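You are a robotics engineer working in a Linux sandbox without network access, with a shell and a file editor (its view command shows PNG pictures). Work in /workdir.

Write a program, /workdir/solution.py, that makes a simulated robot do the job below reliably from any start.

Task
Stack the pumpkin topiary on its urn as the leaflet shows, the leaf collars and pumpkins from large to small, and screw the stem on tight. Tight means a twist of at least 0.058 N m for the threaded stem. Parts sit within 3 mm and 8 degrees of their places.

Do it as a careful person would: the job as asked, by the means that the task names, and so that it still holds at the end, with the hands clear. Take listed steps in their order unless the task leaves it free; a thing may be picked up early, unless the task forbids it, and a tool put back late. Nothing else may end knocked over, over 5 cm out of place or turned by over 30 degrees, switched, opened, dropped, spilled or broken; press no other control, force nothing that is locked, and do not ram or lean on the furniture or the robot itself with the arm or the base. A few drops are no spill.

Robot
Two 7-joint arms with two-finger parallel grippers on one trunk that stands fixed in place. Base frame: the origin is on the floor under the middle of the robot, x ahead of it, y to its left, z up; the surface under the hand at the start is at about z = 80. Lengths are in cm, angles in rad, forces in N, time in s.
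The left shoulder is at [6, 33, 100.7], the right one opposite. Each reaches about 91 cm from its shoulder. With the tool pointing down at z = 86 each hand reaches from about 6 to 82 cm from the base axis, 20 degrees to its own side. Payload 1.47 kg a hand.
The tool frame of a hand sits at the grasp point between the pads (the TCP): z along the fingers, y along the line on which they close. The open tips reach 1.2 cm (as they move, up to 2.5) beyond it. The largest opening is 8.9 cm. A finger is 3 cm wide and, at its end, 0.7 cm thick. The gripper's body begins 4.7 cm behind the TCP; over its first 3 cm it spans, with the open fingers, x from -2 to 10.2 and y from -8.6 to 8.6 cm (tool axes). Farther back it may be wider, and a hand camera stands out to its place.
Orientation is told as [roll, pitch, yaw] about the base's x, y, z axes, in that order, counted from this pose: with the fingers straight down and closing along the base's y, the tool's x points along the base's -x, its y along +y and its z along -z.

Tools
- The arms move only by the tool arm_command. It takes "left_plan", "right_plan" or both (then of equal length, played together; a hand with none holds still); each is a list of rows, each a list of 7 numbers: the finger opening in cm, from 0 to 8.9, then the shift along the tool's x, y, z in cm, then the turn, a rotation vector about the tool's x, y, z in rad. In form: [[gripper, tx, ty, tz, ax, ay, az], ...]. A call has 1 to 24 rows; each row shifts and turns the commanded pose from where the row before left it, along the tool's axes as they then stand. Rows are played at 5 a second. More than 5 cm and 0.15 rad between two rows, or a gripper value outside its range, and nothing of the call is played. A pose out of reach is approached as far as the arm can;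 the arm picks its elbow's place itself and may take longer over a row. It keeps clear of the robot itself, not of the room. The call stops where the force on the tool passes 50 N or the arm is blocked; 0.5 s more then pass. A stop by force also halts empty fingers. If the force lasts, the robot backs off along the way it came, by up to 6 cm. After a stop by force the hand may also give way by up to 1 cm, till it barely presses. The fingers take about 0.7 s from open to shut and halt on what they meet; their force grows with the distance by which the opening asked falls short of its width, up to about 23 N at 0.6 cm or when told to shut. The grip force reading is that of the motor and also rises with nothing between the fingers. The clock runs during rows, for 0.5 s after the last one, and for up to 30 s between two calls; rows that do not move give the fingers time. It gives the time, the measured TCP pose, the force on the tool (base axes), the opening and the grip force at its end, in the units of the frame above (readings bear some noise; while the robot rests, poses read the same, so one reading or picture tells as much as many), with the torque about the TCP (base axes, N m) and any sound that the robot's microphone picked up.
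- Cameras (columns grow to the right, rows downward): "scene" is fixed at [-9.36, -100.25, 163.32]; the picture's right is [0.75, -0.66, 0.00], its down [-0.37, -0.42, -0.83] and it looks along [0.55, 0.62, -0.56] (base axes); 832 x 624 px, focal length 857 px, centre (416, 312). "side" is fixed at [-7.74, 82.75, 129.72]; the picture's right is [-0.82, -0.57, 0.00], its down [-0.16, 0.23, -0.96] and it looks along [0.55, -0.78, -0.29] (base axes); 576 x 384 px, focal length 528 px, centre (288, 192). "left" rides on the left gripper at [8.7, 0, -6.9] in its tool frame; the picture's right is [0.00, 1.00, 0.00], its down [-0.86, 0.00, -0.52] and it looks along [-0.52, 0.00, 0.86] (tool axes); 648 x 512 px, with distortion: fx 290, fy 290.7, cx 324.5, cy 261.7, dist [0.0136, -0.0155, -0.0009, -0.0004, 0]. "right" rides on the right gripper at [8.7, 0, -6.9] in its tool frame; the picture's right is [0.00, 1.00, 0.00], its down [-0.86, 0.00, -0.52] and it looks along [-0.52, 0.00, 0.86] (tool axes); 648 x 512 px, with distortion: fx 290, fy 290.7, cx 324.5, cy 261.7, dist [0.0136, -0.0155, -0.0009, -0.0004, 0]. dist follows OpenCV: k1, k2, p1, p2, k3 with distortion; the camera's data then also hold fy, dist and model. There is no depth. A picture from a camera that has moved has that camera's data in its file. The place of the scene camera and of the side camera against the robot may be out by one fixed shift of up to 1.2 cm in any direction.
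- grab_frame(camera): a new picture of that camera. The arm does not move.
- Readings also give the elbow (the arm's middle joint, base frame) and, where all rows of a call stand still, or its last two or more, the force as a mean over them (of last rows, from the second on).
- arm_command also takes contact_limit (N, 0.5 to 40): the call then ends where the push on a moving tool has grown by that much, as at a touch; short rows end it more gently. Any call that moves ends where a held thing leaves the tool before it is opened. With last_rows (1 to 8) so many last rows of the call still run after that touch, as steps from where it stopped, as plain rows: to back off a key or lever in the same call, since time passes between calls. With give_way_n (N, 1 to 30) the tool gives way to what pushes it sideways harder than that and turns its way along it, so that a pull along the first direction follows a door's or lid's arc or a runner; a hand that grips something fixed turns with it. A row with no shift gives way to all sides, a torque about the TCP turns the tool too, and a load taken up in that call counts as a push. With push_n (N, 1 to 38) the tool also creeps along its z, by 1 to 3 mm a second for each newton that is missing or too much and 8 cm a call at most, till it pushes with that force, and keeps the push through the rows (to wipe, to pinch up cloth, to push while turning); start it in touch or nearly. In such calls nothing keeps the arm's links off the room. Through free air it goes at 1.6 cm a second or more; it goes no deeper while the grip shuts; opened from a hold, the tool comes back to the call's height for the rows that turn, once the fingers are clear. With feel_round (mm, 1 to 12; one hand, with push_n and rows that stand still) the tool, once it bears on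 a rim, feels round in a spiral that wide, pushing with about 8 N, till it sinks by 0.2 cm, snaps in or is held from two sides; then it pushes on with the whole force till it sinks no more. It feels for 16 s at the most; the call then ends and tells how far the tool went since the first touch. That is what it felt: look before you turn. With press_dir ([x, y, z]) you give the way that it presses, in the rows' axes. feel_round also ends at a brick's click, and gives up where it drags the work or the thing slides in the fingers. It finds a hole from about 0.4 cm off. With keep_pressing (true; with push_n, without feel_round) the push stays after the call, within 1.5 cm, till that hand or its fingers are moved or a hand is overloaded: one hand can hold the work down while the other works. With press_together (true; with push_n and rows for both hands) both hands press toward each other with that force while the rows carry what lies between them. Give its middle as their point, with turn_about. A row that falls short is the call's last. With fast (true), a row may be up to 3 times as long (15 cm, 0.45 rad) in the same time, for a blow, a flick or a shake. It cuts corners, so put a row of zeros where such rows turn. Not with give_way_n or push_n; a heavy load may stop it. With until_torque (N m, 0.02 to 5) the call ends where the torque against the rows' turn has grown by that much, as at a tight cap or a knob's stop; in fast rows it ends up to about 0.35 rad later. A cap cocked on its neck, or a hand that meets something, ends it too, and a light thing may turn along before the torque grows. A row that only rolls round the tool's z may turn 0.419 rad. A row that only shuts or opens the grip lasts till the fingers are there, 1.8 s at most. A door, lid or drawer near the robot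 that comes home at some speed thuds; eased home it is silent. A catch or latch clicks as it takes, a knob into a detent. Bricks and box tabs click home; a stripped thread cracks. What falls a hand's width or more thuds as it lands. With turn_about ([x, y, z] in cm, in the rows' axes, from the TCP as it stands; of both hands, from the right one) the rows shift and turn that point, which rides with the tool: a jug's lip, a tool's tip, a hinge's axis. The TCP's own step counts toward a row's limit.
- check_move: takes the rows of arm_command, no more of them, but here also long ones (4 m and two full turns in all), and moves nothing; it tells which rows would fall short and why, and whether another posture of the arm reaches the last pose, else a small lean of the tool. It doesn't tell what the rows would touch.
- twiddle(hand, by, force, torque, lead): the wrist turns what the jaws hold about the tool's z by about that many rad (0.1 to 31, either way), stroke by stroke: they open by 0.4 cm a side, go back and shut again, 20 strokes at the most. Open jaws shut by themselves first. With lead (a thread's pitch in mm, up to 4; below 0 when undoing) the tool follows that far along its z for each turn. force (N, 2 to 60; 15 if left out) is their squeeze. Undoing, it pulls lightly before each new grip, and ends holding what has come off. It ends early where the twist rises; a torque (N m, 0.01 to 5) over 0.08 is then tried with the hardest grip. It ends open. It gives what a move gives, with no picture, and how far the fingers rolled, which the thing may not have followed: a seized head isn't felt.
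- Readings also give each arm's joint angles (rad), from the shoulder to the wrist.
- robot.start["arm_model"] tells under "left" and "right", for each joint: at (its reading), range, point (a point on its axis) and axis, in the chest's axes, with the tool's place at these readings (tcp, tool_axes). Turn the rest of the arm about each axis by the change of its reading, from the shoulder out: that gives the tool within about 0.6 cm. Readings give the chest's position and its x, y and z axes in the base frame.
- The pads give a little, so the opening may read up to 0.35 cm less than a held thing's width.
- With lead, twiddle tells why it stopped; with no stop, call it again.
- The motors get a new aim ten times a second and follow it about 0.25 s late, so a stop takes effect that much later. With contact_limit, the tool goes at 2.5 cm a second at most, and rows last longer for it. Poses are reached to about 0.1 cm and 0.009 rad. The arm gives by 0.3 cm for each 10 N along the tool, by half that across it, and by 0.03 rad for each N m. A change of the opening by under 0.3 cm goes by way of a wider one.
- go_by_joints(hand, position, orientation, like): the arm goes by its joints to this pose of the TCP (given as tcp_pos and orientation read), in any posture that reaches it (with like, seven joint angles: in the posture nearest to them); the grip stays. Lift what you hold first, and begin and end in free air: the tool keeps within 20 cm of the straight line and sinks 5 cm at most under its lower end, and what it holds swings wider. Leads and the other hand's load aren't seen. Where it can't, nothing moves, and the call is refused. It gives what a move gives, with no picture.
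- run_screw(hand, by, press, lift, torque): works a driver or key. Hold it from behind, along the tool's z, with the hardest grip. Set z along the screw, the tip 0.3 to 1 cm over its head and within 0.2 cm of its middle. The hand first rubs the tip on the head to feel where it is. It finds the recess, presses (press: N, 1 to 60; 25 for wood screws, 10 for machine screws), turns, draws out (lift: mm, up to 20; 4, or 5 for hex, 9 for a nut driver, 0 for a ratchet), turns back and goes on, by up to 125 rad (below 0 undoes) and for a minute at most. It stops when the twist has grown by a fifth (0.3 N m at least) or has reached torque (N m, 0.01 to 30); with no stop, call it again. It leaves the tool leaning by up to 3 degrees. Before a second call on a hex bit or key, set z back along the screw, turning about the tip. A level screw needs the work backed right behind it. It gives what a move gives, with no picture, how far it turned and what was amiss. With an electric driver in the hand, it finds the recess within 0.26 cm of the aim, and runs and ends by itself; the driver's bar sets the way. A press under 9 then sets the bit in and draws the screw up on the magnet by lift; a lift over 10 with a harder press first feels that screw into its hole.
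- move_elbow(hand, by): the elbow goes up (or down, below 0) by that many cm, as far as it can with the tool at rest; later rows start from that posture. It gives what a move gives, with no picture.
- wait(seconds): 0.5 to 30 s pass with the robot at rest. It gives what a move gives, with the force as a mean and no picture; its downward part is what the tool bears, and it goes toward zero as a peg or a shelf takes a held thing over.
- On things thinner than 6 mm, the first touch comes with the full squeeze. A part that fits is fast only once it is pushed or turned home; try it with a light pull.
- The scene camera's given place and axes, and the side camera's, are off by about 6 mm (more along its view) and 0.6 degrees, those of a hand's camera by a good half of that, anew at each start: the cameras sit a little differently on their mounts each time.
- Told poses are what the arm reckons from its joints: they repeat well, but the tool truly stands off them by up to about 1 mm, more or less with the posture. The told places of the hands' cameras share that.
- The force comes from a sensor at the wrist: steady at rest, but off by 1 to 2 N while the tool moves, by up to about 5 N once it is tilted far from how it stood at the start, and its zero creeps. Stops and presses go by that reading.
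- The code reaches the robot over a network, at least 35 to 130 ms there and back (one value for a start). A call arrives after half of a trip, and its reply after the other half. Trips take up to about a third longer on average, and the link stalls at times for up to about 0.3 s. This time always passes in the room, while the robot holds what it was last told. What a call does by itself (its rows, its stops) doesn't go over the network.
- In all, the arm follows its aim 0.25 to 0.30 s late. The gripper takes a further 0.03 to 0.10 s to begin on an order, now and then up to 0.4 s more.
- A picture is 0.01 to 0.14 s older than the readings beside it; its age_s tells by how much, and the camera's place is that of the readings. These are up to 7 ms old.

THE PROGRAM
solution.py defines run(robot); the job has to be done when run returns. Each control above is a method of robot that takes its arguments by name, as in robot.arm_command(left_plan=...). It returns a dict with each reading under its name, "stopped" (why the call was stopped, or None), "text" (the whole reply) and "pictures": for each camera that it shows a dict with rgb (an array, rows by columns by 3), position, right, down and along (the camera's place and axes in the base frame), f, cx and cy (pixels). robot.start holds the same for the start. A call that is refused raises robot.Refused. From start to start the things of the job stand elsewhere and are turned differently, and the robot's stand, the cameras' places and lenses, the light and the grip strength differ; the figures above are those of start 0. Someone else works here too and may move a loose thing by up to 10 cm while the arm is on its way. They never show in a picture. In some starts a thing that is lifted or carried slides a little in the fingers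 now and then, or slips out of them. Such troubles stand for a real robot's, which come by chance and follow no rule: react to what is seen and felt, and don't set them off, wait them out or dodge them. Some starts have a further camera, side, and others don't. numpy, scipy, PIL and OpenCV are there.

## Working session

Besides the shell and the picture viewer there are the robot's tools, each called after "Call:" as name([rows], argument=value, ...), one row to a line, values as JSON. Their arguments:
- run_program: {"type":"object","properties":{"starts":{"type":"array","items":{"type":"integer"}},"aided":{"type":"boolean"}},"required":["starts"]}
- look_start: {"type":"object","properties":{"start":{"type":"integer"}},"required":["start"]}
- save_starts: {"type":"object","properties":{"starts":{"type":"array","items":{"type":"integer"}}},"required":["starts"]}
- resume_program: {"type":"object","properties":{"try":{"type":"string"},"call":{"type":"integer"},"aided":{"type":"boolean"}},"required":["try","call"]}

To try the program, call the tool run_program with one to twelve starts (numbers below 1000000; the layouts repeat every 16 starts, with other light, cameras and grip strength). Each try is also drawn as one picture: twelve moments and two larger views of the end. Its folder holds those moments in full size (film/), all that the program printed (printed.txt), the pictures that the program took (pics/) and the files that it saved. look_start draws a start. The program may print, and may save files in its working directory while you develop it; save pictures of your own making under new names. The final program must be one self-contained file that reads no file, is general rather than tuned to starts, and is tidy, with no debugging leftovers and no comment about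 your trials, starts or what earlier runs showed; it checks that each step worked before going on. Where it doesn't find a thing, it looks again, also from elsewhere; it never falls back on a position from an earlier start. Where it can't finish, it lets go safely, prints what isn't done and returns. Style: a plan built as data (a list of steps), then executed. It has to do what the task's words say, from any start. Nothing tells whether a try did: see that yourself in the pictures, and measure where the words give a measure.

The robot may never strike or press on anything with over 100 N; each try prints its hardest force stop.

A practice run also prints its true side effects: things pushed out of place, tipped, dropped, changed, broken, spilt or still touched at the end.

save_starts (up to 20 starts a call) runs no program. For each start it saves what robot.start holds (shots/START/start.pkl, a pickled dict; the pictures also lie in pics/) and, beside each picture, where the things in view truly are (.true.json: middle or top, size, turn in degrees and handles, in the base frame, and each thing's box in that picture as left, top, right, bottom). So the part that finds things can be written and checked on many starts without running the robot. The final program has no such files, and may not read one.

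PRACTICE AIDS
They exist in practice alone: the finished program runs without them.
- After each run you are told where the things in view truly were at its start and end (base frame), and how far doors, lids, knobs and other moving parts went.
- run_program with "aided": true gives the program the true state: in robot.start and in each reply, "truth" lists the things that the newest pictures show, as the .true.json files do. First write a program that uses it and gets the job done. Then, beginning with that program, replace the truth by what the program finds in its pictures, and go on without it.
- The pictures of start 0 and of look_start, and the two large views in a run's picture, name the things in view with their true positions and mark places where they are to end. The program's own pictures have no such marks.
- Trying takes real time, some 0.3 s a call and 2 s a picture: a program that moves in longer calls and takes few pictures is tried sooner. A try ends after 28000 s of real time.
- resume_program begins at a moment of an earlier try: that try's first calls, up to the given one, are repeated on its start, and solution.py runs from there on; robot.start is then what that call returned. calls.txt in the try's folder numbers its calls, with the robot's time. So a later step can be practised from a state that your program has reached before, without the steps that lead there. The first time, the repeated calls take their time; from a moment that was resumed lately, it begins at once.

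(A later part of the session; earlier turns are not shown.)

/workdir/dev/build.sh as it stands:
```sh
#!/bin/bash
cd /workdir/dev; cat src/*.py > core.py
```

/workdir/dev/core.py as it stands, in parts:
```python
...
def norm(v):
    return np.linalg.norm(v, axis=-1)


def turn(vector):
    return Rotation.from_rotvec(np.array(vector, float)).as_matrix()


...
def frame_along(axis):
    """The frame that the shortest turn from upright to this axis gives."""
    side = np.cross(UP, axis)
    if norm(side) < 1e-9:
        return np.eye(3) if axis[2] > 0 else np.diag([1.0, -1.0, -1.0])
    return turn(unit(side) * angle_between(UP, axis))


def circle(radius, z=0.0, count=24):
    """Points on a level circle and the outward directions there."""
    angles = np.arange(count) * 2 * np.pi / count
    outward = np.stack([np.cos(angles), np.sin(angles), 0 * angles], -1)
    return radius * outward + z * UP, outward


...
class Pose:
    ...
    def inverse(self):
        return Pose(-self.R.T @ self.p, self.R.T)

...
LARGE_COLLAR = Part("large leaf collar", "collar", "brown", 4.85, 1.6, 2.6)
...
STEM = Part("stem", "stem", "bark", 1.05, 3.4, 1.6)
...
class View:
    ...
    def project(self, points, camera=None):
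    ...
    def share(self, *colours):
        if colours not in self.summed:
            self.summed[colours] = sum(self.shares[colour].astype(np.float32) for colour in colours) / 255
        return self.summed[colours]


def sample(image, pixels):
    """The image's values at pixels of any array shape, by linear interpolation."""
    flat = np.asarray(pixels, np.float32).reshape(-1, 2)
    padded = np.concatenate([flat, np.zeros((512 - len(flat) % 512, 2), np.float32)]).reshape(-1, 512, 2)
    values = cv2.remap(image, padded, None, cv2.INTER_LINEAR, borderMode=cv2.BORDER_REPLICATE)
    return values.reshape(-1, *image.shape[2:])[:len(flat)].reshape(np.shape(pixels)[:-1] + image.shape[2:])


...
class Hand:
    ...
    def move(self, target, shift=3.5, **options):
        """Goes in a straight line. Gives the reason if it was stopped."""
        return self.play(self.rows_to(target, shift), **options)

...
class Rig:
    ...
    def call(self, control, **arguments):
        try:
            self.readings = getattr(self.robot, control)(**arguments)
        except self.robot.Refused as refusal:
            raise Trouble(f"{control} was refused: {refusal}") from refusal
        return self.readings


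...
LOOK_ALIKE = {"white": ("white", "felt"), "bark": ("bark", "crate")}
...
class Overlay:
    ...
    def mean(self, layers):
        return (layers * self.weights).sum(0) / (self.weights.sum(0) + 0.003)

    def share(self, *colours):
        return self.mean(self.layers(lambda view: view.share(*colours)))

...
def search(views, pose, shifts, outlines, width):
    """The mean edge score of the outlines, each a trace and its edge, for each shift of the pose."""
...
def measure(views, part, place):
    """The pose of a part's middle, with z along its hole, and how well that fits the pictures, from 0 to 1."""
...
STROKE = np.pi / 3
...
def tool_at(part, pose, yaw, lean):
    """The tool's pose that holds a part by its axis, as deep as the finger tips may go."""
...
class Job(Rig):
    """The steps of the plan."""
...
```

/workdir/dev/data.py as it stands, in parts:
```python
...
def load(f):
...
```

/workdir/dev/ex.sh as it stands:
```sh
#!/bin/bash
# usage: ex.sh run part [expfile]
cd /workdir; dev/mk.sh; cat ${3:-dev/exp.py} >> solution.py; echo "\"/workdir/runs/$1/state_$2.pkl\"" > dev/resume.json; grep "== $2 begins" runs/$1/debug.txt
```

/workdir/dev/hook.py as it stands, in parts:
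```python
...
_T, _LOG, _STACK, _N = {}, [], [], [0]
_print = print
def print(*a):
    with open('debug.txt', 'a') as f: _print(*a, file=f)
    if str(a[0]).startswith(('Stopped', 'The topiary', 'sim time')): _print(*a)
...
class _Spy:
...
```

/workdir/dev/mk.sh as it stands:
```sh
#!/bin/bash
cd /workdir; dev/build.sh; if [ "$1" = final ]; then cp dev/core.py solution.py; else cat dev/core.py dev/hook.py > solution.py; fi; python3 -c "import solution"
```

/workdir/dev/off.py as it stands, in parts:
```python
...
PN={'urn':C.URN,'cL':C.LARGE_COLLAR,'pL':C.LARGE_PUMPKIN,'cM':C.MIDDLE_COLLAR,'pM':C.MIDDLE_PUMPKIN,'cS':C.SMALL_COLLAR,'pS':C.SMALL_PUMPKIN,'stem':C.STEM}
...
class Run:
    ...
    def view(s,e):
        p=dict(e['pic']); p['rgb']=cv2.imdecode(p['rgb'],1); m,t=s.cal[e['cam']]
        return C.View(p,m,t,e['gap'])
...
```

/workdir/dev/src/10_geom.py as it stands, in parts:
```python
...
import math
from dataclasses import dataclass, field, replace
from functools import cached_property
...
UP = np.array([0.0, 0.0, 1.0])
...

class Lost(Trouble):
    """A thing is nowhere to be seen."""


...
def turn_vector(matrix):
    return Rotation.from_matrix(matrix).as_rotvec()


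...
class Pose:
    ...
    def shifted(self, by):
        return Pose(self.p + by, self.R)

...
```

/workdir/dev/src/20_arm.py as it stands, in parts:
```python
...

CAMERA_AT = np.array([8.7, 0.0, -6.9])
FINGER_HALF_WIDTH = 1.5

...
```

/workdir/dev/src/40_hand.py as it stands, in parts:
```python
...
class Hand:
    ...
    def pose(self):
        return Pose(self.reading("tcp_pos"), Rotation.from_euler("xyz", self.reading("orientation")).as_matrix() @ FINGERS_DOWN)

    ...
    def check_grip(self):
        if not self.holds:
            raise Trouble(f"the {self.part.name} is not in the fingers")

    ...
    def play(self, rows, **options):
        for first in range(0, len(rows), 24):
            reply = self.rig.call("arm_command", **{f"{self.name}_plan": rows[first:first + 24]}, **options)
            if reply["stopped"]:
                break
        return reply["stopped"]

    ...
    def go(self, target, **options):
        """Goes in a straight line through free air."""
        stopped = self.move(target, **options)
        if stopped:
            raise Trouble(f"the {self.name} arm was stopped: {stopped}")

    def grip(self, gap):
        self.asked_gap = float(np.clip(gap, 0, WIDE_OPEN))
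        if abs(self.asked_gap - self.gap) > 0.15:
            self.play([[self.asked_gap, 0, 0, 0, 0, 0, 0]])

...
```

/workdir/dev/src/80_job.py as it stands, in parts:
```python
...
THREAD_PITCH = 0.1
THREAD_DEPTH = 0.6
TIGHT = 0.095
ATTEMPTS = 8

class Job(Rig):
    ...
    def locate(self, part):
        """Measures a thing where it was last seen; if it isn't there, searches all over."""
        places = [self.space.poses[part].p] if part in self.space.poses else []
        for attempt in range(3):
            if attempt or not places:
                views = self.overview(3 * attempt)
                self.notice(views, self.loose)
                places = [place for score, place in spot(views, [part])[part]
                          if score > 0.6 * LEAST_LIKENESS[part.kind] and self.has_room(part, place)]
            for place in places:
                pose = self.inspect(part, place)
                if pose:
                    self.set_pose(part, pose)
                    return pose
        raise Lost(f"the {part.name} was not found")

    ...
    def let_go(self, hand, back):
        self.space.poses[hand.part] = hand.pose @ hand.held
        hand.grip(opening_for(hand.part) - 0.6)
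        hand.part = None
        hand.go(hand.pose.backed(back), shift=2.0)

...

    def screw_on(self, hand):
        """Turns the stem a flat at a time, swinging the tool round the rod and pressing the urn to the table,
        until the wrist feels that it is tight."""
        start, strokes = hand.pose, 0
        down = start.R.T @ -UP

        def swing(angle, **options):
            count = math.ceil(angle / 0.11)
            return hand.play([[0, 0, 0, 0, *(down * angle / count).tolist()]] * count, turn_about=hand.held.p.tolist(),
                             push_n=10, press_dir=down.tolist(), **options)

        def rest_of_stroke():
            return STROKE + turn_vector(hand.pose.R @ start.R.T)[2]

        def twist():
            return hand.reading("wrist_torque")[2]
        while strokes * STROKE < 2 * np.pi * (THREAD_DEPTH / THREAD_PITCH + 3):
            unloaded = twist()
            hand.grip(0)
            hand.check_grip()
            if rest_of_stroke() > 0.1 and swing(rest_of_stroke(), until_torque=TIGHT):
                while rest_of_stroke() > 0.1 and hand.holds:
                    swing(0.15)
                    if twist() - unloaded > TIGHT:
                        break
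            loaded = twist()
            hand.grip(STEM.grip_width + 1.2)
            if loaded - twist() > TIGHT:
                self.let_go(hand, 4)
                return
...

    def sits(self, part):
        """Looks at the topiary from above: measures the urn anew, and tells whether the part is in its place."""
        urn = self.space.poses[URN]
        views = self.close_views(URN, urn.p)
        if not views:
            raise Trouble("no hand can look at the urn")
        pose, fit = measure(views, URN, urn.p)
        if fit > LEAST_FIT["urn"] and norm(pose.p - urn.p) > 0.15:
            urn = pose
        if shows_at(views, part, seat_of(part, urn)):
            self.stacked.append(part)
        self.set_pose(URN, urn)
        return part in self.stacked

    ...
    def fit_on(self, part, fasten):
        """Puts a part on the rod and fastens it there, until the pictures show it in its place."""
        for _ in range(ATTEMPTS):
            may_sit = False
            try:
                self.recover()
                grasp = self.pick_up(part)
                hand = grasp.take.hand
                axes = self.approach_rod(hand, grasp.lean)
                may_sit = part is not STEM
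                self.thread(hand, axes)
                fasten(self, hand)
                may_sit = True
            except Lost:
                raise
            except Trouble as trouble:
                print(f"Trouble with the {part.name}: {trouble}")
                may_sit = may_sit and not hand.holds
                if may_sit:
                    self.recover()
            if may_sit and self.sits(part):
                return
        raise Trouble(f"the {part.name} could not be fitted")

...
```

```bash
cd /workdir
python3 - <<'E'
import re
p='dev/src/80_job.py'; s=open(p).read()
a=s.index("    def screw_on(self, hand):"); b=s.index("    def sits(self, part):")
s=s[:a]+'''    def screw_on(self, hand):
        """Turns the stem a flat at a time, swinging the tool round the rod. Once the wrist feels it seat, it is turned
        harder, with the urn pressed to the table so that it doesn't roll along."""
        start, strokes = hand.pose, 0
        seated, stops, firm_stops = False, 0, 0
        while firm_stops < 2 and stops < 6:
            rest = STROKE + turn_vector(hand.pose.R @ start.R.T)[2]
            if rest < 0.2:
                rest, strokes = STROKE, strokes + 1
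                turns = strokes * STROKE / (2 * np.pi)
                if turns > THREAD_DEPTH / THREAD_PITCH + 3:
                    self.let_go(hand, 4)
                    raise DeadEnd("the stem does not get tight")
                hand.go(start.shifted(-min(THREAD_PITCH * turns, THREAD_DEPTH) * UP))
            hand.grip(0)
            hand.check_grip()
            stopped = bool(hand.swing(rest, FIRM_TWIST, press=5) if seated else hand.swing(rest, SEATING_TWIST))
            hand.grip(STEM.grip_width + 1.2)
            seated, stops, firm_stops = stopped, stops + stopped, firm_stops + (stopped and seated)
        self.let_go(hand, 4)

'''+s[b:]
s=s.replace("TIGHT = 0.095\n","SEATING_TWIST = 0.1\nFIRM_TWIST = 0.14\n").replace("raise Lost(","raise DeadEnd(").replace("except Lost:","except DeadEnd:")
open(p,'w').write(s)
p='dev/src/10_geom.py'; s=open(p).read()
s=s.replace('''class Lost(Trouble):
    """A thing is nowhere to be seen."""''','''class DeadEnd(Trouble):
    """Trouble that another attempt would not mend."""''').replace("from dataclasses import dataclass, field, replace","from dataclasses import dataclass")
open(p,'w').write(s)
p='dev/src/40_hand.py'; s=open(p).read()
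s=s.replace('''    def grip(self, gap):''','''    def swing(self, angle, twist, press=0):
        """Turns the held part clockwise round the vertical, gathering speed gently and pressing down with this force.
        Gives the reason if it was stopped, as it is when the twist has grown by this much."""
        down = self.pose.R.T @ -UP
        steps = np.minimum(0.035 * np.arange(1, 20), 0.11)
        steps = steps[:np.searchsorted(np.cumsum(steps), angle) + 1]
        steps, options = steps * angle / steps.sum(), {}
        if press:
            steps, options = [0, 0, *steps], {"push_n": press, "press_dir": down.tolist()}
        rows = [[self.asked_gap, 0, 0, 0, *(step * down).tolist()] for step in steps]
        return self.play(rows, turn_about=self.held.p.tolist(), until_torque=twist, **options)

    def grip(self, gap):''')
open(p,'w').write(s)
p='dev/src/20_arm.py'; s=open(p).read()
s=s.replace("CAMERA_AT = np.array([8.7, 0.0, -6.9])\n","");open(p,'w').write(s)
E
grep -c CAMERA_AT dev/src/*.py | grep -v ":0"; grep -n "field(\|replace(" dev/src/*.py
for s in 35 37 39 42 44 46; do echo "-- $s"; grep "HELD" runs/018_start$s/debug.txt | python3 -c "
import sys,re,numpy as np
for l in sys.stdin:
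    v=np.array(re.search(r'in tool \[(.*?)\]',l).group(1).split(),float)
    if np.abs(v).max()>0.22: print(l[4:150].rstrip())
"; grep "Trouble\|thud\|sound" runs/018_start$s/debug.txt | cut -c1-200; done
```

```text
-- 35
-- 37
Trouble with the middle pumpkin: the middle pumpkin is no longer there
Trouble with the middle pumpkin: there is no good way to take the middle pumpkin
-- 39
#386 HELD stem true-thought [-0.05  0.1   0.31] in tool [-0.16  0.11 -0.26] tilt 0 gap 1.61; urn true-thought [ 0.06 -0.01]
-- 42
#264 HELD cS true-thought [-0.15  0.03  0.24] in tool [ 0.01 -0.01 -0.28] tilt 1 gap 2.59; urn true-thought [-0.11 -0.02]
-- 44
Trouble with the large pumpkin: there is no good way to take the large pumpkin
-- 46
#71 HELD cL true-thought [-0.19 -0.01  0.23] in tool [-0.17  0.04 -0.25] tilt 3 gap 2.6; urn true-thought [ 0.   -0.07]
```

```bash
cd /workdir; cat > dev/slips.py <<'E'
import sys,re,glob,numpy as np
np.set_printoptions(precision=2,suppress=True)
for f in sorted(sum((glob.glob(f'/workdir/runs/{a}*/debug.txt') for a in sys.argv[1:]),[])):
    last=None
    for l in open(f):
        m=re.search(r'#(\d+) HELD (\w+) .*in tool \[(.*?)\] tilt (\d+)',l)
        if m:
            v=np.array(m.group(3).split(),float)
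            if last and last[0]==m.group(2) and int(m.group(1))-last[2]<22 and np.abs(v-last[1]).max()>0.17: print(f.split('/')[-2],m.group(1),m.group(2),last[1],'->',v,'tilt',m.group(4))
            last=(m.group(2),v,int(m.group(1)))
E
python3 dev/slips.py 01; grep -A22 "== pM" runs/018_start37/debug.txt | cut -c1-160
```

```text
014_start3 256 stem [-0.06  0.02 -0.06] -> [-0.07  0.03  2.94] tilt 0
018_start37 362 pS [ 0.1   0.08 -0.02] -> [ 0.08  0.12 -0.2 ] tilt 177
018_start39 386 stem [-0.19 -0.11 -0.19] -> [-0.16  0.11 -0.26] tilt 0
== pM begins after call 172
  #180 measured pM [ 66.27 -10.19  81.95] tilt 1 fit 0.67 | err [-0.03 -0.09  0.05] tilt 0
  threading_grasp right lean 0.55 cost 2.3+2.7 to [ 48.71 -12.96  96.73] 1.2s
    #186 shows take pM False 0.20/0.28 true off 6.8
Trouble with the middle pumpkin: the middle pumpkin is no longer there
  #197 measured pM [64.78 -9.31 81.38] tilt 88 fit 0.38 | err [-5.82 -4.31 -0.52] tilt 0
  threading_grasp None 0.0s
  moving_grasp None 0.0s
Trouble with the middle pumpkin: there is no good way to take the middle pumpkin
  #203 measured pM [63.51 -8.44 82.9 ] tilt 59 fit 0.10 | err [-7.09 -3.44  1.  ] tilt 0
  #209 measured pM [70.59 -5.12 81.88] tilt 1 fit 0.67 | err [-0.01 -0.12 -0.02] tilt 0
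  threading_grasp None 1.1s
  moving_grasp right lean 0.0 cost 2.8+1.9 to [ 61.   -23.    82.88] 0.6s
    #217 shows take pM True 0.72/0.30 true off 0.1
    #221 HELD pM true-thought [0.02 0.04 0.03] in tool [-0.01  0.04 -0.03] tilt 0 gap 4.96; urn true-thought [0.06 0.09]
    #231 set_down arm_command  stop=stopped in row 7 (right hand): LIMIT was asked; the commande z=82.93 F=[0.7 0.4 0.6] Tz=-0.01 gap=4.93 []
  #244 measured pM [ 61.1  -23.09  81.89] tilt 1 fit 0.72 | err [-0.   -0.09 -0.01] tilt 0
  threading_grasp right lean 0.55 cost 2.4+2.8 to [ 48.07 -12.59  96.73] 1.4s
    #251 shows take pM True 0.68/0.36 true off 0.1
    #255 HELD pM true-thought [0.06 0.08 0.01] in tool [-0.08 -0.03  0.04] tilt 1 gap 4.93; urn true-thought [0.06 0.09]
    #261 HELD pM true-thought [0.01 0.06 0.13] in tool [-0.12 -0.02 -0.08] tilt 4 gap 4.93; urn true-thought [0.06 0.09]
    #261 shows approach_rod urn True 0.55/0.28 true off 0.1
    #266 slide_down arm_command  stop=stopped in row 5 (right hand): LIMIT was asked; the commande z=96.65 F=[ 0.5 -0.1  0.4] Tz=0.04 gap=4.93 []
```

```bash
cd /workdir; cat > dev/fits.py <<'E'
import sys,re,glob,numpy as np
D={}
for f in sorted(sum((glob.glob(f'/workdir/runs/{a}*/debug.txt') for a in sys.argv[1:]),[])):
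    for l in open(f):
        m=re.search(r'#(\d+) measured (\w+) .*tilt (\d+) fit ([\d.]+) \| err \[(.*?)\] tilt (\d+)',l)
        if m:
            e=np.array(m.group(5).split(),float); k=m.group(2); e=e[:2] if k=='urn' else e
            D.setdefault(k,[]).append((float(m.group(4)),np.linalg.norm(e),f.split('/')[-2],m.group(1),m.group(3),m.group(6)))
for k,v in D.items():
    good=sorted(x for x in v if x[1]<0.6); bad=sorted((x for x in v if x[1]>=0.6),reverse=True)
    print(k,len(good),'lowest',[(x[0],x[2][4:],x[5]) for x in good[:3]],'maxerr %.2f'%max(x[1] for x in good),'| false',[(x[0],round(x[1],1),x[2][4:],x[3]) for x in bad[:4]])
E
python3 dev/fits.py 01
```

```text
urn 70 lowest [(0.52, 'start42', '0'), (0.52, 'start42', '0'), (0.53, 'start42', '0')] maxerr 0.17 | false []
cL 20 lowest [(0.86, 'start46', '15'), (1.0, 'start2', '0'), (1.0, 'start42', '0')] maxerr 0.19 | false []
pL 16 lowest [(0.57, 'start2', '0'), (0.58, 'start37', '0'), (0.6, 'start44', '0')] maxerr 0.21 | false [(0.36, np.float64(8.5), 'start44', '134'), (0.16, np.float64(7.8), 'start35', '103'), (0.12, np.float64(8.8), 'start44', '140')]
cM 19 lowest [(0.99, 'start46', '0'), (1.0, 'start42', '14'), (1.0, 'start3', '0')] maxerr 0.20 | false []
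pM 32 lowest [(0.55, 'start4', '0'), (0.59, 'start3', '28'), (0.64, 'start42', '0')] maxerr 0.31 | false [(0.58, np.float64(42.0), 'start2', '1055'), (0.57, np.float64(43.3), 'start2', '1041'), (0.52, np.float64(42.8), 'start2', '1048'), (0.38, np.float64(7.3), 'start37', '197')]
cS 17 lowest [(0.9, 'start2', '0'), (0.95, 'start39', '0'), (0.99, 'start35', '0')] maxerr 0.23 | false []
pS 13 lowest [(0.65, 'start39', '0'), (0.7, 'start0', '0'), (0.71, 'start4', '0')] maxerr 0.20 | false [(0.41, np.float64(4.2), 'start0', '249'), (0.39, np.float64(6.4), 'start0', '235'), (0.39, np.float64(5.3), 'start0', '242'), (0.27, np.float64(2.2), 'start0', '256')]
stem 36 lowest [(0.76, 'start42', '0'), (0.77, 'start6', '0'), (0.77, 'start37', '0')] maxerr 0.24 | false [(0.26, np.float64(4.5), 'start46', '384')]
```

```bash
cd /workdir; cat > solution.py <<'E'
import cv2, numpy as np
def run(robot):
    def A(rows,**k): return robot.arm_command(right_plan=rows,**k)
    def leaf(tag):
        t=robot.grab_frame(camera='right')['truth']
        l=[x for x in t if 'maple' in x['name'] and abs(x['centre'][0]-70)<4.5 and abs(x['centre'][1]+45)<5]
        c=[x for x in t if x['name']=='leaf collar' and x['size'][0]>8]
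        print(tag,[(x['centre'],max(x['corners'],key=lambda p:p[2])) for x in l],[(x['centre'],x['tilt']) for x in c])
        return not l or l[0]['centre'][2]>80.1
    def lift(tag):
        A([[0,0,0,0,0,0,0]]); A([[0,0,0,-1,0,0,0]]*2); return leaf(tag)
    def back():
        A([[0,0,0,0.5,0,0,0]]*4); A([[4.8,0,0,0,0,0,0]])
    A([[4.8,0,0,-1,0,0,0]]*3); A([[4.8,0,0,0,0,0,0.262]]*6); A([[4.8,0,0,0.9,0,0,0]]*3)
    lift('yaw90'); back()
    A([[4.8,0,0,-0.9,0,0,0]]*3); A([[4.8,0,0,0,0,0,-0.262]]*6); A([[4.8,0,0,0.9,0,0,0]]*3)
    if not lift('yaw0'): return
    for tag,rows,k in (('twist+',[[0,0,0,0,0,0,0.15]]*3+[[0,0,0,0,0,0,-0.15]]*3,{}),('twist-',[[0,0,0,0,0,0,-0.15]]*3+[[0,0,0,0,0,0,0.15]]*3,{}),
                     ('jerk up',[[0,0,0,-4,0,0,0],[0]*7,[0,0,0,4,0,0,0],[0]*7],dict(fast=True)),
                     ('shake y',[[0,0,3,0,0,0,0],[0,0,-6,0,0,0,0],[0,0,3,0,0,0,0]],dict(fast=True)),
                     ('open+shut',[[0,0,0,0.5,0,0,0]]*4+[[3.2,0,0,0,0,0,0]]*4+[[0,0,0,0,0,0,0]]*5+[[0,0,0,-1,0,0,0]]*2,{}),
                     ('press',[[0,0,0,0.55,0,0,0]]*4+[[0]*7]*3+[[0,0,0,-1.1,0,0,0]]*2,{})):
        A(rows,**k)
        if not leaf(tag): return
E
```

```text
(no output)
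```

Call:
resume_program(try="runs/018_start44", call=75, aided=true)

```text
start 44: the program ran to its end; ended at 145 s after 26 calls; force stops 0; side effects: tp collar brown is still touched; picture: runs/025_start44/film.png
truly, at the start (base frame, cm): topiary urn middle [67.5, 1.9, 91.5], turned 79.0 degrees; leaf collar middle [71.2, -40.2, 81.3], turned -81.0 degrees; large topiary pumpkin middle [54.3, 27.8, 83.1], turned -178.0 degrees; leaf collar middle [49.1, -20.6, 81.1], turned -9.0 degrees; middle-sized topiary pumpkin middle [49.8, -2.1, 81.9], turned -38.0 degrees; leaf collar middle [51.6, -39.9, 81.4], turned -55.0 degrees; small topiary pumpkin middle [60.2, 14.3, 82.5], turned -157.0 degrees; threaded stem middle [58.1, -7.1, 81.7], turned 145.0 degrees; topiary pumpkin board middle [61.1, 22.6, 80.4], turned -96.0 degrees; mini pumpkin middle [56.7, 43.0, 83.6], turned 118.0 degrees; mini pumpkin middle [63.0, 44.5, 83.6], turned -5.0 degrees; wooden crate middle [60.0, 51.0, 85.5], turned 0.0 degrees; tall foam gourd middle [62.0, 51.7, 87.5], turned -76.0 degrees
truly, at the end (base frame, cm): topiary urn middle [67.5, 1.9, 91.5], turned 79.0 degrees; leaf collar middle [71.3, -40.6, 83.2], turned -83.0 degrees; large topiary pumpkin middle [54.3, 27.8, 83.1], turned -178.0 degrees; leaf collar middle [49.1, -20.6, 81.1], turned -9.0 degrees; middle-sized topiary pumpkin middle [49.8, -2.1, 81.9], turned -38.0 degrees; leaf collar middle [51.7, -39.9, 81.4], turned -55.0 degrees; small topiary pumpkin middle [60.2, 14.3, 82.5], turned -157.0 degrees; threaded stem middle [58.1, -7.1, 81.7], turned 145.0 degrees; fabric maple leaf middle [70.5, -45.4, 81.4], its own corners [[73.1, -48.5, 80.0], [71.7, -41.4, 81.3],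 [67.3, -41.8, 81.6], [68.8, -49.7, 80.0]], 100% lying open; fabric maple leaf middle [81.7, -48.5, 80.0], its own corners [[83.8, -52.4, 80.0], [83.5, -44.5, 80.0], [79.0, -44.4, 80.0], [79.3, -52.9, 80.0]], 100% lying open; fabric maple leaf middle [56.5, -46.3, 80.0], its own corners [[60.6, -44.9, 80.0], [52.8, -43.9, 80.0], [51.9, -48.3, 80.0], [60.4, -49.4, 80.0]], 100% lying open; topiary collar board middle [62.6, -26.8, 80.4], turned -89.0 degrees; fabric maple leaf middle [63.2, -55.1, 80.0], its own corners [[63.4, -59.5, 80.0], [66.6, -52.2, 80.0], [62.6, -50.1, 80.0], [59.2, -58.0, 80.0]], 100% lying open; fabric maple leaf middle [74.7, -58.7, 80.0], its own corners [[75.2, -63.1, 80.0], [77.9, -55.7, 80.0], [73.8, -53.8, 80.0], [70.8, -61.8, 80.0]], 100% lying open; large pine cone middle [92.5, -43.4, 83.1], turned 0.0 degrees; large pine cone middle [97.0, -50.6, 83.3], turned 70.0 degrees
yaw90 [([70.2, -45.5, 81.3], [67.8, -41.3, 81.8])] [([71.3, -40.5, 83.3], 10)]
yaw0 [([70.3, -45.4, 81.4], [67.9, -41.1, 81.7])] [([71.3, -40.5, 83.3], 11)]
twist+ [([70.3, -45.4, 81.4], [67.6, -41.4, 81.6])] [([71.3, -40.5, 83.2], 10)]
twist- [([70.3, -45.3, 81.3], [66.9, -42.0, 81.0])] [([71.3, -40.5, 83.2], 11)]
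jerk up [([70.3, -45.3, 81.4], [67.1, -41.8, 81.2])] [([71.3, -40.6, 83.3], 11)]
shake y [([70.3, -45.4, 81.3], [67.3, -41.6, 81.4])] [([71.3, -40.5, 83.2], 11)]
open+shut [([70.4, -45.4, 81.4], [67.3, -41.8, 81.4])] [([71.3, -40.7, 83.2], 10)]
press [([70.5, -45.4, 81.4], [67.3, -41.8, 81.6])] [([71.3, -40.6, 83.2], 10)]
```

```bash
cd /workdir; cat > dev/exp4.py <<'E'

def run(robot):
    import json; spy = _Spy(robot); d = _pk.load(open('/workdir/runs/018_start44/state_cL.pkl', 'rb'))
    spy.start = dict(spy.start, **d['start']); job = Job(spy); hand = job.hands['right']; hand.asked_gap = 4.8
    job.call('wait', seconds=0.5)
    def leaf(tag):
        t = spy.grab_frame(camera='right')['truth'] + spy.grab_frame(camera='scene')['truth']
        l = [x for x in t if 'maple' in x['name'] and abs(x['centre'][0]-70)<5 and abs(x['centre'][1]+46)<6.5]
        _print(tag, [(x['centre'], x['corners']) for x in l[:1]], _T['cL']['centre'], _T['cL']['tilt'])
        return not l or l[0]['centre'][2] > 80.1
    at = hand.pose; held = tool_at(LARGE_COLLAR, Pose(np.zeros(3), np.eye(3)), 0, 0).inverse()
    part = at @ held; flat = turn(turn_vector(frame_along(part.axis).T)) @ at.R
    def tool(p, R): return Pose(np.array(p) - R @ held.p, R)
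    hand.grip(0); hand.go(at.shifted(1.0 * UP), shift=0.5); leaf('lift')
    x, y = part.p[:2]
    for k, (dy, lim, release) in enumerate(json.load(open('/workdir/dev/par.json'))):
        hand.go(tool([x, y + dy, 82.2], flat), shift=1)
        hand.move(tool([x, y + dy, 80.4], flat), shift=0.15, contact_limit=lim); z = (hand.pose @ held).p[2]
        if release: hand.grip(4.2); job.call('wait', seconds=1); hand.grip(0)
        hand.go(hand.pose.shifted(2 * UP), shift=0.5)
        if not leaf(f'{dy} {lim} {release} z {z:.2f}'): break
E
echo '[[-3.2,3,0],[-3.2,3,1],[-3.2,8,0],[-3.2,8,1],[-3.6,15,1],[-3.6,3,1]]' > dev/par.json; dev/mk.sh; cat dev/exp4.py >> solution.py
```

```text
(no output)
```

Call:
resume_program(try="runs/018_start44", call=75, aided=true)

```text
start 44: the program ran to its end; ended at 125 s after 10 calls; force stops 0; side effects: tp collar brown is still touched; picture: runs/026_start44/film.png
truly, at the start (base frame, cm): topiary urn middle [67.5, 1.9, 91.5], turned 79.0 degrees; leaf collar middle [71.2, -40.2, 81.3], turned -81.0 degrees; large topiary pumpkin middle [54.3, 27.8, 83.1], turned -178.0 degrees; leaf collar middle [49.1, -20.6, 81.1], turned -9.0 degrees; middle-sized topiary pumpkin middle [49.8, -2.1, 81.9], turned -38.0 degrees; leaf collar middle [51.6, -39.9, 81.4], turned -55.0 degrees; small topiary pumpkin middle [60.2, 14.3, 82.5], turned -157.0 degrees; threaded stem middle [58.1, -7.1, 81.7], turned 145.0 degrees; topiary pumpkin board middle [61.1, 22.6, 80.4], turned -96.0 degrees; mini pumpkin middle [56.7, 43.0, 83.6], turned 118.0 degrees; mini pumpkin middle [63.0, 44.5, 83.6], turned -5.0 degrees; wooden crate middle [60.0, 51.0, 85.5], turned 0.0 degrees; tall foam gourd middle [62.0, 51.7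, 87.5], turned -76.0 degrees
truly, at the end (base frame, cm): topiary urn middle [67.5, 1.9, 91.5], turned 79.0 degrees; leaf collar middle [71.3, -43.3, 82.8], turned -83.0 degrees; large topiary pumpkin middle [54.3, 27.8, 83.1], turned -178.0 degrees; leaf collar middle [49.1, -20.6, 81.1], turned -9.0 degrees; middle-sized topiary pumpkin middle [49.8, -2.1, 81.9], turned -38.0 degrees; leaf collar middle [51.7, -39.9, 81.4], turned -55.0 degrees; small topiary pumpkin middle [60.2, 14.3, 82.5], turned -157.0 degrees; threaded stem middle [58.1, -7.1, 81.7], turned 145.0 degrees; fabric maple leaf middle [69.8, -45.4, 80.0], its own corners [[71.7, -49.3, 80.0], [71.8, -41.5, 80.0], [67.4, -41.0, 80.0], [67.2, -49.6, 80.0]], 100% lying open; fabric maple leaf middle [81.7, -48.5, 80.0], its own corners [[83.8, -52.4, 80.0], [83.5, -44.5, 80.0], [79.0, -44.4, 80.0], [79.3, -52.9, 80.0]], 100% lying open; fabric maple leaf middle [63.2, -55.1, 80.0], its own corners [[63.4, -59.5, 80.0], [66.6, -52.2, 80.0], [62.6, -50.1, 80.0], [59.2, -58.0, 80.0]], 100% lying open; fabric maple leaf middle [56.5, -46.3, 80.0], its own corners [[60.6, -44.9, 80.0], [52.8, -43.9, 80.0], [51.9, -48.3, 80.0], [60.4, -49.4, 80.0]], 100% lying open; fabric maple leaf middle [74.7, -58.7, 80.0], its own corners [[75.2, -63.1, 80.0], [77.9, -55.7, 80.0], [73.8, -53.8, 80.0], [70.8, -61.8, 80.0]], 100% lying open; topiary collar board middle [62.6, -26.8, 80.4], turned -89.0 degrees; large pine cone middle [92.5, -43.4, 83.1], turned 0.0 degrees; large pine cone middle [97.0, -50.6, 83.3], turned 70.0 degrees
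lift [([70.1, -45.3, 80.0], [[67.8, -40.9, 80.0], [67.4, -49.4, 80.0], [71.9, -49.3, 80.0], [72.3, -41.4, 80.0]])] [71.2, -40.1, 81.9] 9
-3.2 3 0 z 80.98 [([69.8, -45.4, 80.0], [[71.8, -41.5, 80.0], [67.4, -41.0, 80.0], [67.2, -49.6, 80.0], [71.7, -49.3, 80.0]])] [71.3, -43.3, 82.8] 0
```

```bash
cd /workdir; python3 - <<'E'
s=open('dev/exp4.py').read()
s=s[:s.index("    at = hand.pose;")]
s=s.replace("x['corners']) for x in l[:1]]","max(x['corners'], key=lambda p: p[2])) for x in l[:1]]")
s+='''    hand.asked_gap = 0; leaf('now')
    for k in range(8):
        hand.go(hand.pose.shifted(0.4 * UP), shift=0.2); leaf(k)
'''
open('dev/exp5.py','w').write(s)
E
dev/mk.sh; cat dev/exp5.py >> solution.py
```

```text
(no output)
```

Call:
resume_program(try="runs/018_start44", call=78, aided=true)

```text
start 44: the program ran to its end; ended at 130 s after 27 calls; force stops 0; side effects: tp collar brown is still touched; picture: runs/027_start44/film.png
truly, at the start (base frame, cm): topiary urn middle [67.5, 1.9, 91.5], turned 79.0 degrees; leaf collar middle [71.2, -40.2, 81.3], turned -81.0 degrees; large topiary pumpkin middle [54.3, 27.8, 83.1], turned -178.0 degrees; leaf collar middle [49.1, -20.6, 81.1], turned -9.0 degrees; middle-sized topiary pumpkin middle [49.8, -2.1, 81.9], turned -38.0 degrees; leaf collar middle [51.6, -39.9, 81.4], turned -55.0 degrees; small topiary pumpkin middle [60.2, 14.3, 82.5], turned -157.0 degrees; threaded stem middle [58.1, -7.1, 81.7], turned 145.0 degrees; topiary pumpkin board middle [61.1, 22.6, 80.4], turned -96.0 degrees; mini pumpkin middle [56.7, 43.0, 83.6], turned 118.0 degrees; mini pumpkin middle [63.0, 44.5, 83.6], turned -5.0 degrees; wooden crate middle [60.0, 51.0, 85.5], turned 0.0 degrees; tall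 foam gourd middle [62.0, 51.7, 87.5], turned -76.0 degrees
truly, at the end (base frame, cm): topiary urn middle [67.5, 1.9, 91.5], turned 79.0 degrees; leaf collar middle [71.2, -40.0, 85.1], turned -82.0 degrees; large topiary pumpkin middle [54.3, 27.8, 83.1], turned -178.0 degrees; leaf collar middle [49.1, -20.6, 81.1], turned -9.0 degrees; middle-sized topiary pumpkin middle [49.8, -2.1, 81.9], turned -38.0 degrees; leaf collar middle [51.7, -39.9, 81.4], turned -55.0 degrees; small topiary pumpkin middle [60.2, 14.3, 82.5], turned -157.0 degrees; threaded stem middle [58.1, -7.1, 81.7], turned 145.0 degrees; fabric maple leaf middle [70.1, -45.2, 80.0], its own corners [[72.0, -49.1, 80.0], [72.1, -41.3, 80.0], [67.6, -40.9, 80.0], [67.5, -49.4, 80.0]], 100% lying open; fabric maple leaf middle [81.7, -48.5, 80.0], its own corners [[83.8, -52.4, 80.0], [83.5, -44.5, 80.0], [79.0, -44.4, 80.0], [79.3, -52.9, 80.0]], 100% lying open; topiary collar board middle [62.6, -26.7, 80.4], turned -89.0 degrees; fabric maple leaf middle [56.5, -46.3, 80.0], its own corners [[60.6, -44.9, 80.0], [52.8, -43.9, 80.0], [51.9, -48.3, 80.0], [60.4, -49.4, 80.0]], 100% lying open; fabric maple leaf middle [63.2, -55.1, 80.0], its own corners [[63.4, -59.5, 80.0], [66.6, -52.2, 80.0], [62.6, -50.1, 80.0], [59.2, -58.0, 80.0]], 100% lying open; fabric maple leaf middle [74.7, -58.7, 80.0], its own corners [[75.2, -63.1, 80.0], [77.9, -55.7, 80.0], [73.8, -53.8, 80.0], [70.8, -61.8, 80.0]], 100% lying open; large pine cone middle [92.5, -43.4, 83.1], turned 0.0 degrees; large pine cone middle [97.0, -50.6, 83.3], turned 70.0 degrees
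now [([70.1, -45.2, 80.3], [72.0, -41.3, 80.3])] [71.2, -40.0, 82.0] 10
0 [([70.1, -45.2, 80.0], [72.1, -41.3, 80.0])] [71.2, -40.0, 82.3] 10
1 [([70.1, -45.2, 80.0], [72.1, -41.3, 80.0])] [71.2, -40.0, 82.8] 10
2 [([70.1, -45.2, 80.0], [72.1, -41.3, 80.0])] [71.2, -40.0, 83.2] 10
3 [([70.1, -45.2, 80.0], [72.1, -41.3, 80.0])] [71.2, -40.0, 83.5] 10
4 [([70.1, -45.2, 80.0], [72.1, -41.3, 80.0])] [71.2, -40.0, 83.9] 10
5 [([70.1, -45.2, 80.0], [72.1, -41.3, 80.0])] [71.2, -40.0, 84.4] 10
6 [([70.1, -45.2, 80.0], [72.1, -41.3, 80.0])] [71.2, -40.0, 84.8] 10
7 [([70.1, -45.2, 80.0], [72.1, -41.3, 80.0])] [71.2, -40.0, 85.1] 10
```

```bash
cd /workdir; python3 - <<'E'
s=open('dev/exp4.py').read()
s=s[:s.index("    def leaf(tag):")]
s+='''    def leaf():
        t = spy.grab_frame(camera='right')['truth']
        l = [x for x in t if 'maple' in x['name'] and abs(x['centre'][0]-70)<5 and abs(x['centre'][1]+46)<6.5]
        return l[0]['centre'][2] if l else None
    at = hand.pose; out = []
    P = dict(fast=[1, 1], s2=[0.2] * 10, s1=[0.1] * 15 + [0.25] * 2, pause=[0.25, 0.25, 0, 0, 0, 0, 0.25, 0.25, 0, 0, 0, 0, 0.5, 0.5])
    for name in ['s2', 'fast', 's1', 'pause'] * 5:
        hand.grip(0); up = hand.pose.R.T @ UP
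        hand.play([[0, *(up * d).tolist(), 0, 0, 0] for d in P[name]]); out.append((name, leaf()))
        hand.go(at.shifted(0.25 * UP), shift=0.5); hand.grip(4.8); hand.go(at); job.call('wait', seconds=3)
    _print(sorted(out, key=lambda o: o[0]), _T['cL']['centre'])
'''
open('dev/exp5.py','w').write(s)
E
dev/mk.sh; cat dev/exp5.py >> solution.py
```

```text
(no output)
```

Call:
resume_program(try="runs/018_start44", call=75, aided=true)

```text
start 44: the program ran to its end; ended at 336 s after 141 calls; force stops 0; side effects: tp collar brown is still touched; picture: runs/028_start44/film.png
truly, at the start (base frame, cm): topiary urn middle [67.5, 1.9, 91.5], turned 79.0 degrees; leaf collar middle [71.2, -40.2, 81.3], turned -81.0 degrees; large topiary pumpkin middle [54.3, 27.8, 83.1], turned -178.0 degrees; leaf collar middle [49.1, -20.6, 81.1], turned -9.0 degrees; middle-sized topiary pumpkin middle [49.8, -2.1, 81.9], turned -38.0 degrees; leaf collar middle [51.6, -39.9, 81.4], turned -55.0 degrees; small topiary pumpkin middle [60.2, 14.3, 82.5], turned -157.0 degrees; threaded stem middle [58.1, -7.1, 81.7], turned 145.0 degrees; topiary pumpkin board middle [61.1, 22.6, 80.4], turned -96.0 degrees; mini pumpkin middle [56.7, 43.0, 83.6], turned 118.0 degrees; mini pumpkin middle [63.0, 44.5, 83.6], turned -5.0 degrees; wooden crate middle [60.0, 51.0, 85.5], turned 0.0 degrees; tall foam gourd middle [62.0, 51.7, 87.5], turned -76.0 degrees
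truly, at the end (base frame, cm): topiary urn middle [67.5, 1.9, 91.5], turned 79.0 degrees; leaf collar middle [71.2, -39.3, 81.5], turned -83.0 degrees; large topiary pumpkin middle [54.3, 27.8, 83.1], turned -178.0 degrees; leaf collar middle [49.0, -20.5, 81.1], turned -8.0 degrees; middle-sized topiary pumpkin middle [49.8, -2.1, 81.9], turned -38.0 degrees; leaf collar middle [51.7, -40.0, 81.4], turned -56.0 degrees; small topiary pumpkin middle [60.2, 14.3, 82.5], turned -157.0 degrees; threaded stem middle [58.1, -7.1, 81.7], turned 145.0 degrees; fabric maple leaf middle [70.6, -44.9, 80.0], its own corners [[72.7, -48.8, 80.0], [72.4, -40.9, 80.2], [67.9, -40.7, 80.0], [68.2, -49.3, 80.0]], 100% lying open; fabric maple leaf middle [81.7, -48.5, 80.0], its own corners [[83.8, -52.4, 80.0], [83.5, -44.5, 80.0], [79.0, -44.4, 80.0], [79.3, -52.9, 80.0]], 100% lying open; fabric maple leaf middle [56.5, -46.3, 80.0], its own corners [[60.6, -44.9, 80.0], [52.8, -43.9, 80.0], [51.9, -48.3, 80.0], [60.4, -49.4, 80.0]], 100% lying open; topiary collar board middle [62.6, -26.5, 80.4], turned -88.0 degrees; fabric maple leaf middle [63.2, -55.1, 80.0], its own corners [[63.4, -59.5, 80.0], [66.6, -52.2, 80.0], [62.6, -50.1, 80.0], [59.2, -58.0, 80.0]], 100% lying open; fabric maple leaf middle [74.7, -58.7, 80.0], its own corners [[75.2, -63.1, 80.0], [77.9, -55.7, 80.0], [73.8, -53.8, 80.0], [70.8, -61.8, 80.0]], 100% lying open; large pine cone middle [92.5, -43.4, 83.1], turned 0.0 degrees; large pine cone middle [97.0, -50.6, 83.3], turned 70.0 degrees
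[('fast', 80.0), ('fast', 81.5), ('fast', 80.0), ('fast', 80.0), ('fast', 81.2), ('pause', 80.0), ('pause', 80.0), ('pause', 80.0), ('pause', 81.2), ('pause', 80.6), ('s1', 80.0), ('s1', 80.0), ('s1', 80.0), ('s1', 80.0), ('s1', 81.2), ('s2', 80.0), ('s2', 80.0), ('s2', 80.0), ('s2', 80.0), ('s2', 81.2)] [71.2, -39.3, 81.5]
```

```bash
cd /workdir
cat > dev/t_a.py <<'E'
from off import *
import glob
for run in ['018_start44','018_start37','018_start35','011_start0','017_start2']:
    r=Run(run); es=[e for e in r.L if re.search('close_views p[LMS]$',e['tag'])]
    out=[]
    for i in range(0,len(es)-2,3):
        k=es[i]['tag'][-2:]; part=PN[k]; vs=[r.view(e) for e in es[i:i+3]]
        pose,fit=C.measure(vs,part,es[i]['poses'][k][0])
        pts=pose.p+C.circle(0.55*part.radius,0,12)[0]
        fill=np.mean([C.sample(v.share(*C.LOOK_ALIKE.get(part.colour,(part.colour,))),v.project(pts)) for v in vs])
        fill2=np.mean([C.sample(v.share(part.colour),v.project(pts)) for v in vs])
        out.append(f"{k} fit {fit:.2f} fill {fill:.2f}/{fill2:.2f} err {C.norm(pose.p-es[i+2]['T'][k]['centre']):.1f}")
    print(run,'; '.join(out))
E
python3 dev/t_a.py
```

```text
018_start44 pL fit 0.36 fill 0.00/0.00 err 8.5; pL fit 0.12 fill 0.00/0.00 err 8.8; pL fit 0.60 fill 0.97/0.97 err 0.2; pM fit 0.66 fill 0.75/0.61 err 0.1; pS fit 0.72 fill 0.93/0.93 err 0.1
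018_start37 pL fit 0.58 fill 0.94/0.94 err 0.1; pM fit 0.67 fill 0.78/0.69 err 0.1; pM fit 0.38 fill 0.00/0.00 err 7.3; pM fit 0.10 fill 0.00/0.00 err 7.9; pM fit 0.67 fill 0.84/0.72 err 0.1; pM fit 0.72 fill 0.87/0.79 err 0.1; pS fit 0.99 fill 0.91/0.91 err 0.2; pS fit 0.76 fill 0.94/0.94 err 0.2
018_start35 pL fit 0.16 fill 0.06/0.06 err 7.8; pL fit 0.62 fill 0.98/0.98 err 0.2; pM fit 0.72 fill 0.84/0.75 err 0.1; pS fit 0.83 fill 0.96/0.96 err 0.2
011_start0 
017_start2 pL fit 0.61 fill 0.97/0.97 err 0.2; pL fit 0.57 fill 0.99/0.99 err 0.1; pM fit 0.82 fill 0.93/0.64 err 0.3; pS fit 0.82 fill 0.88/0.88 err 0.1
```

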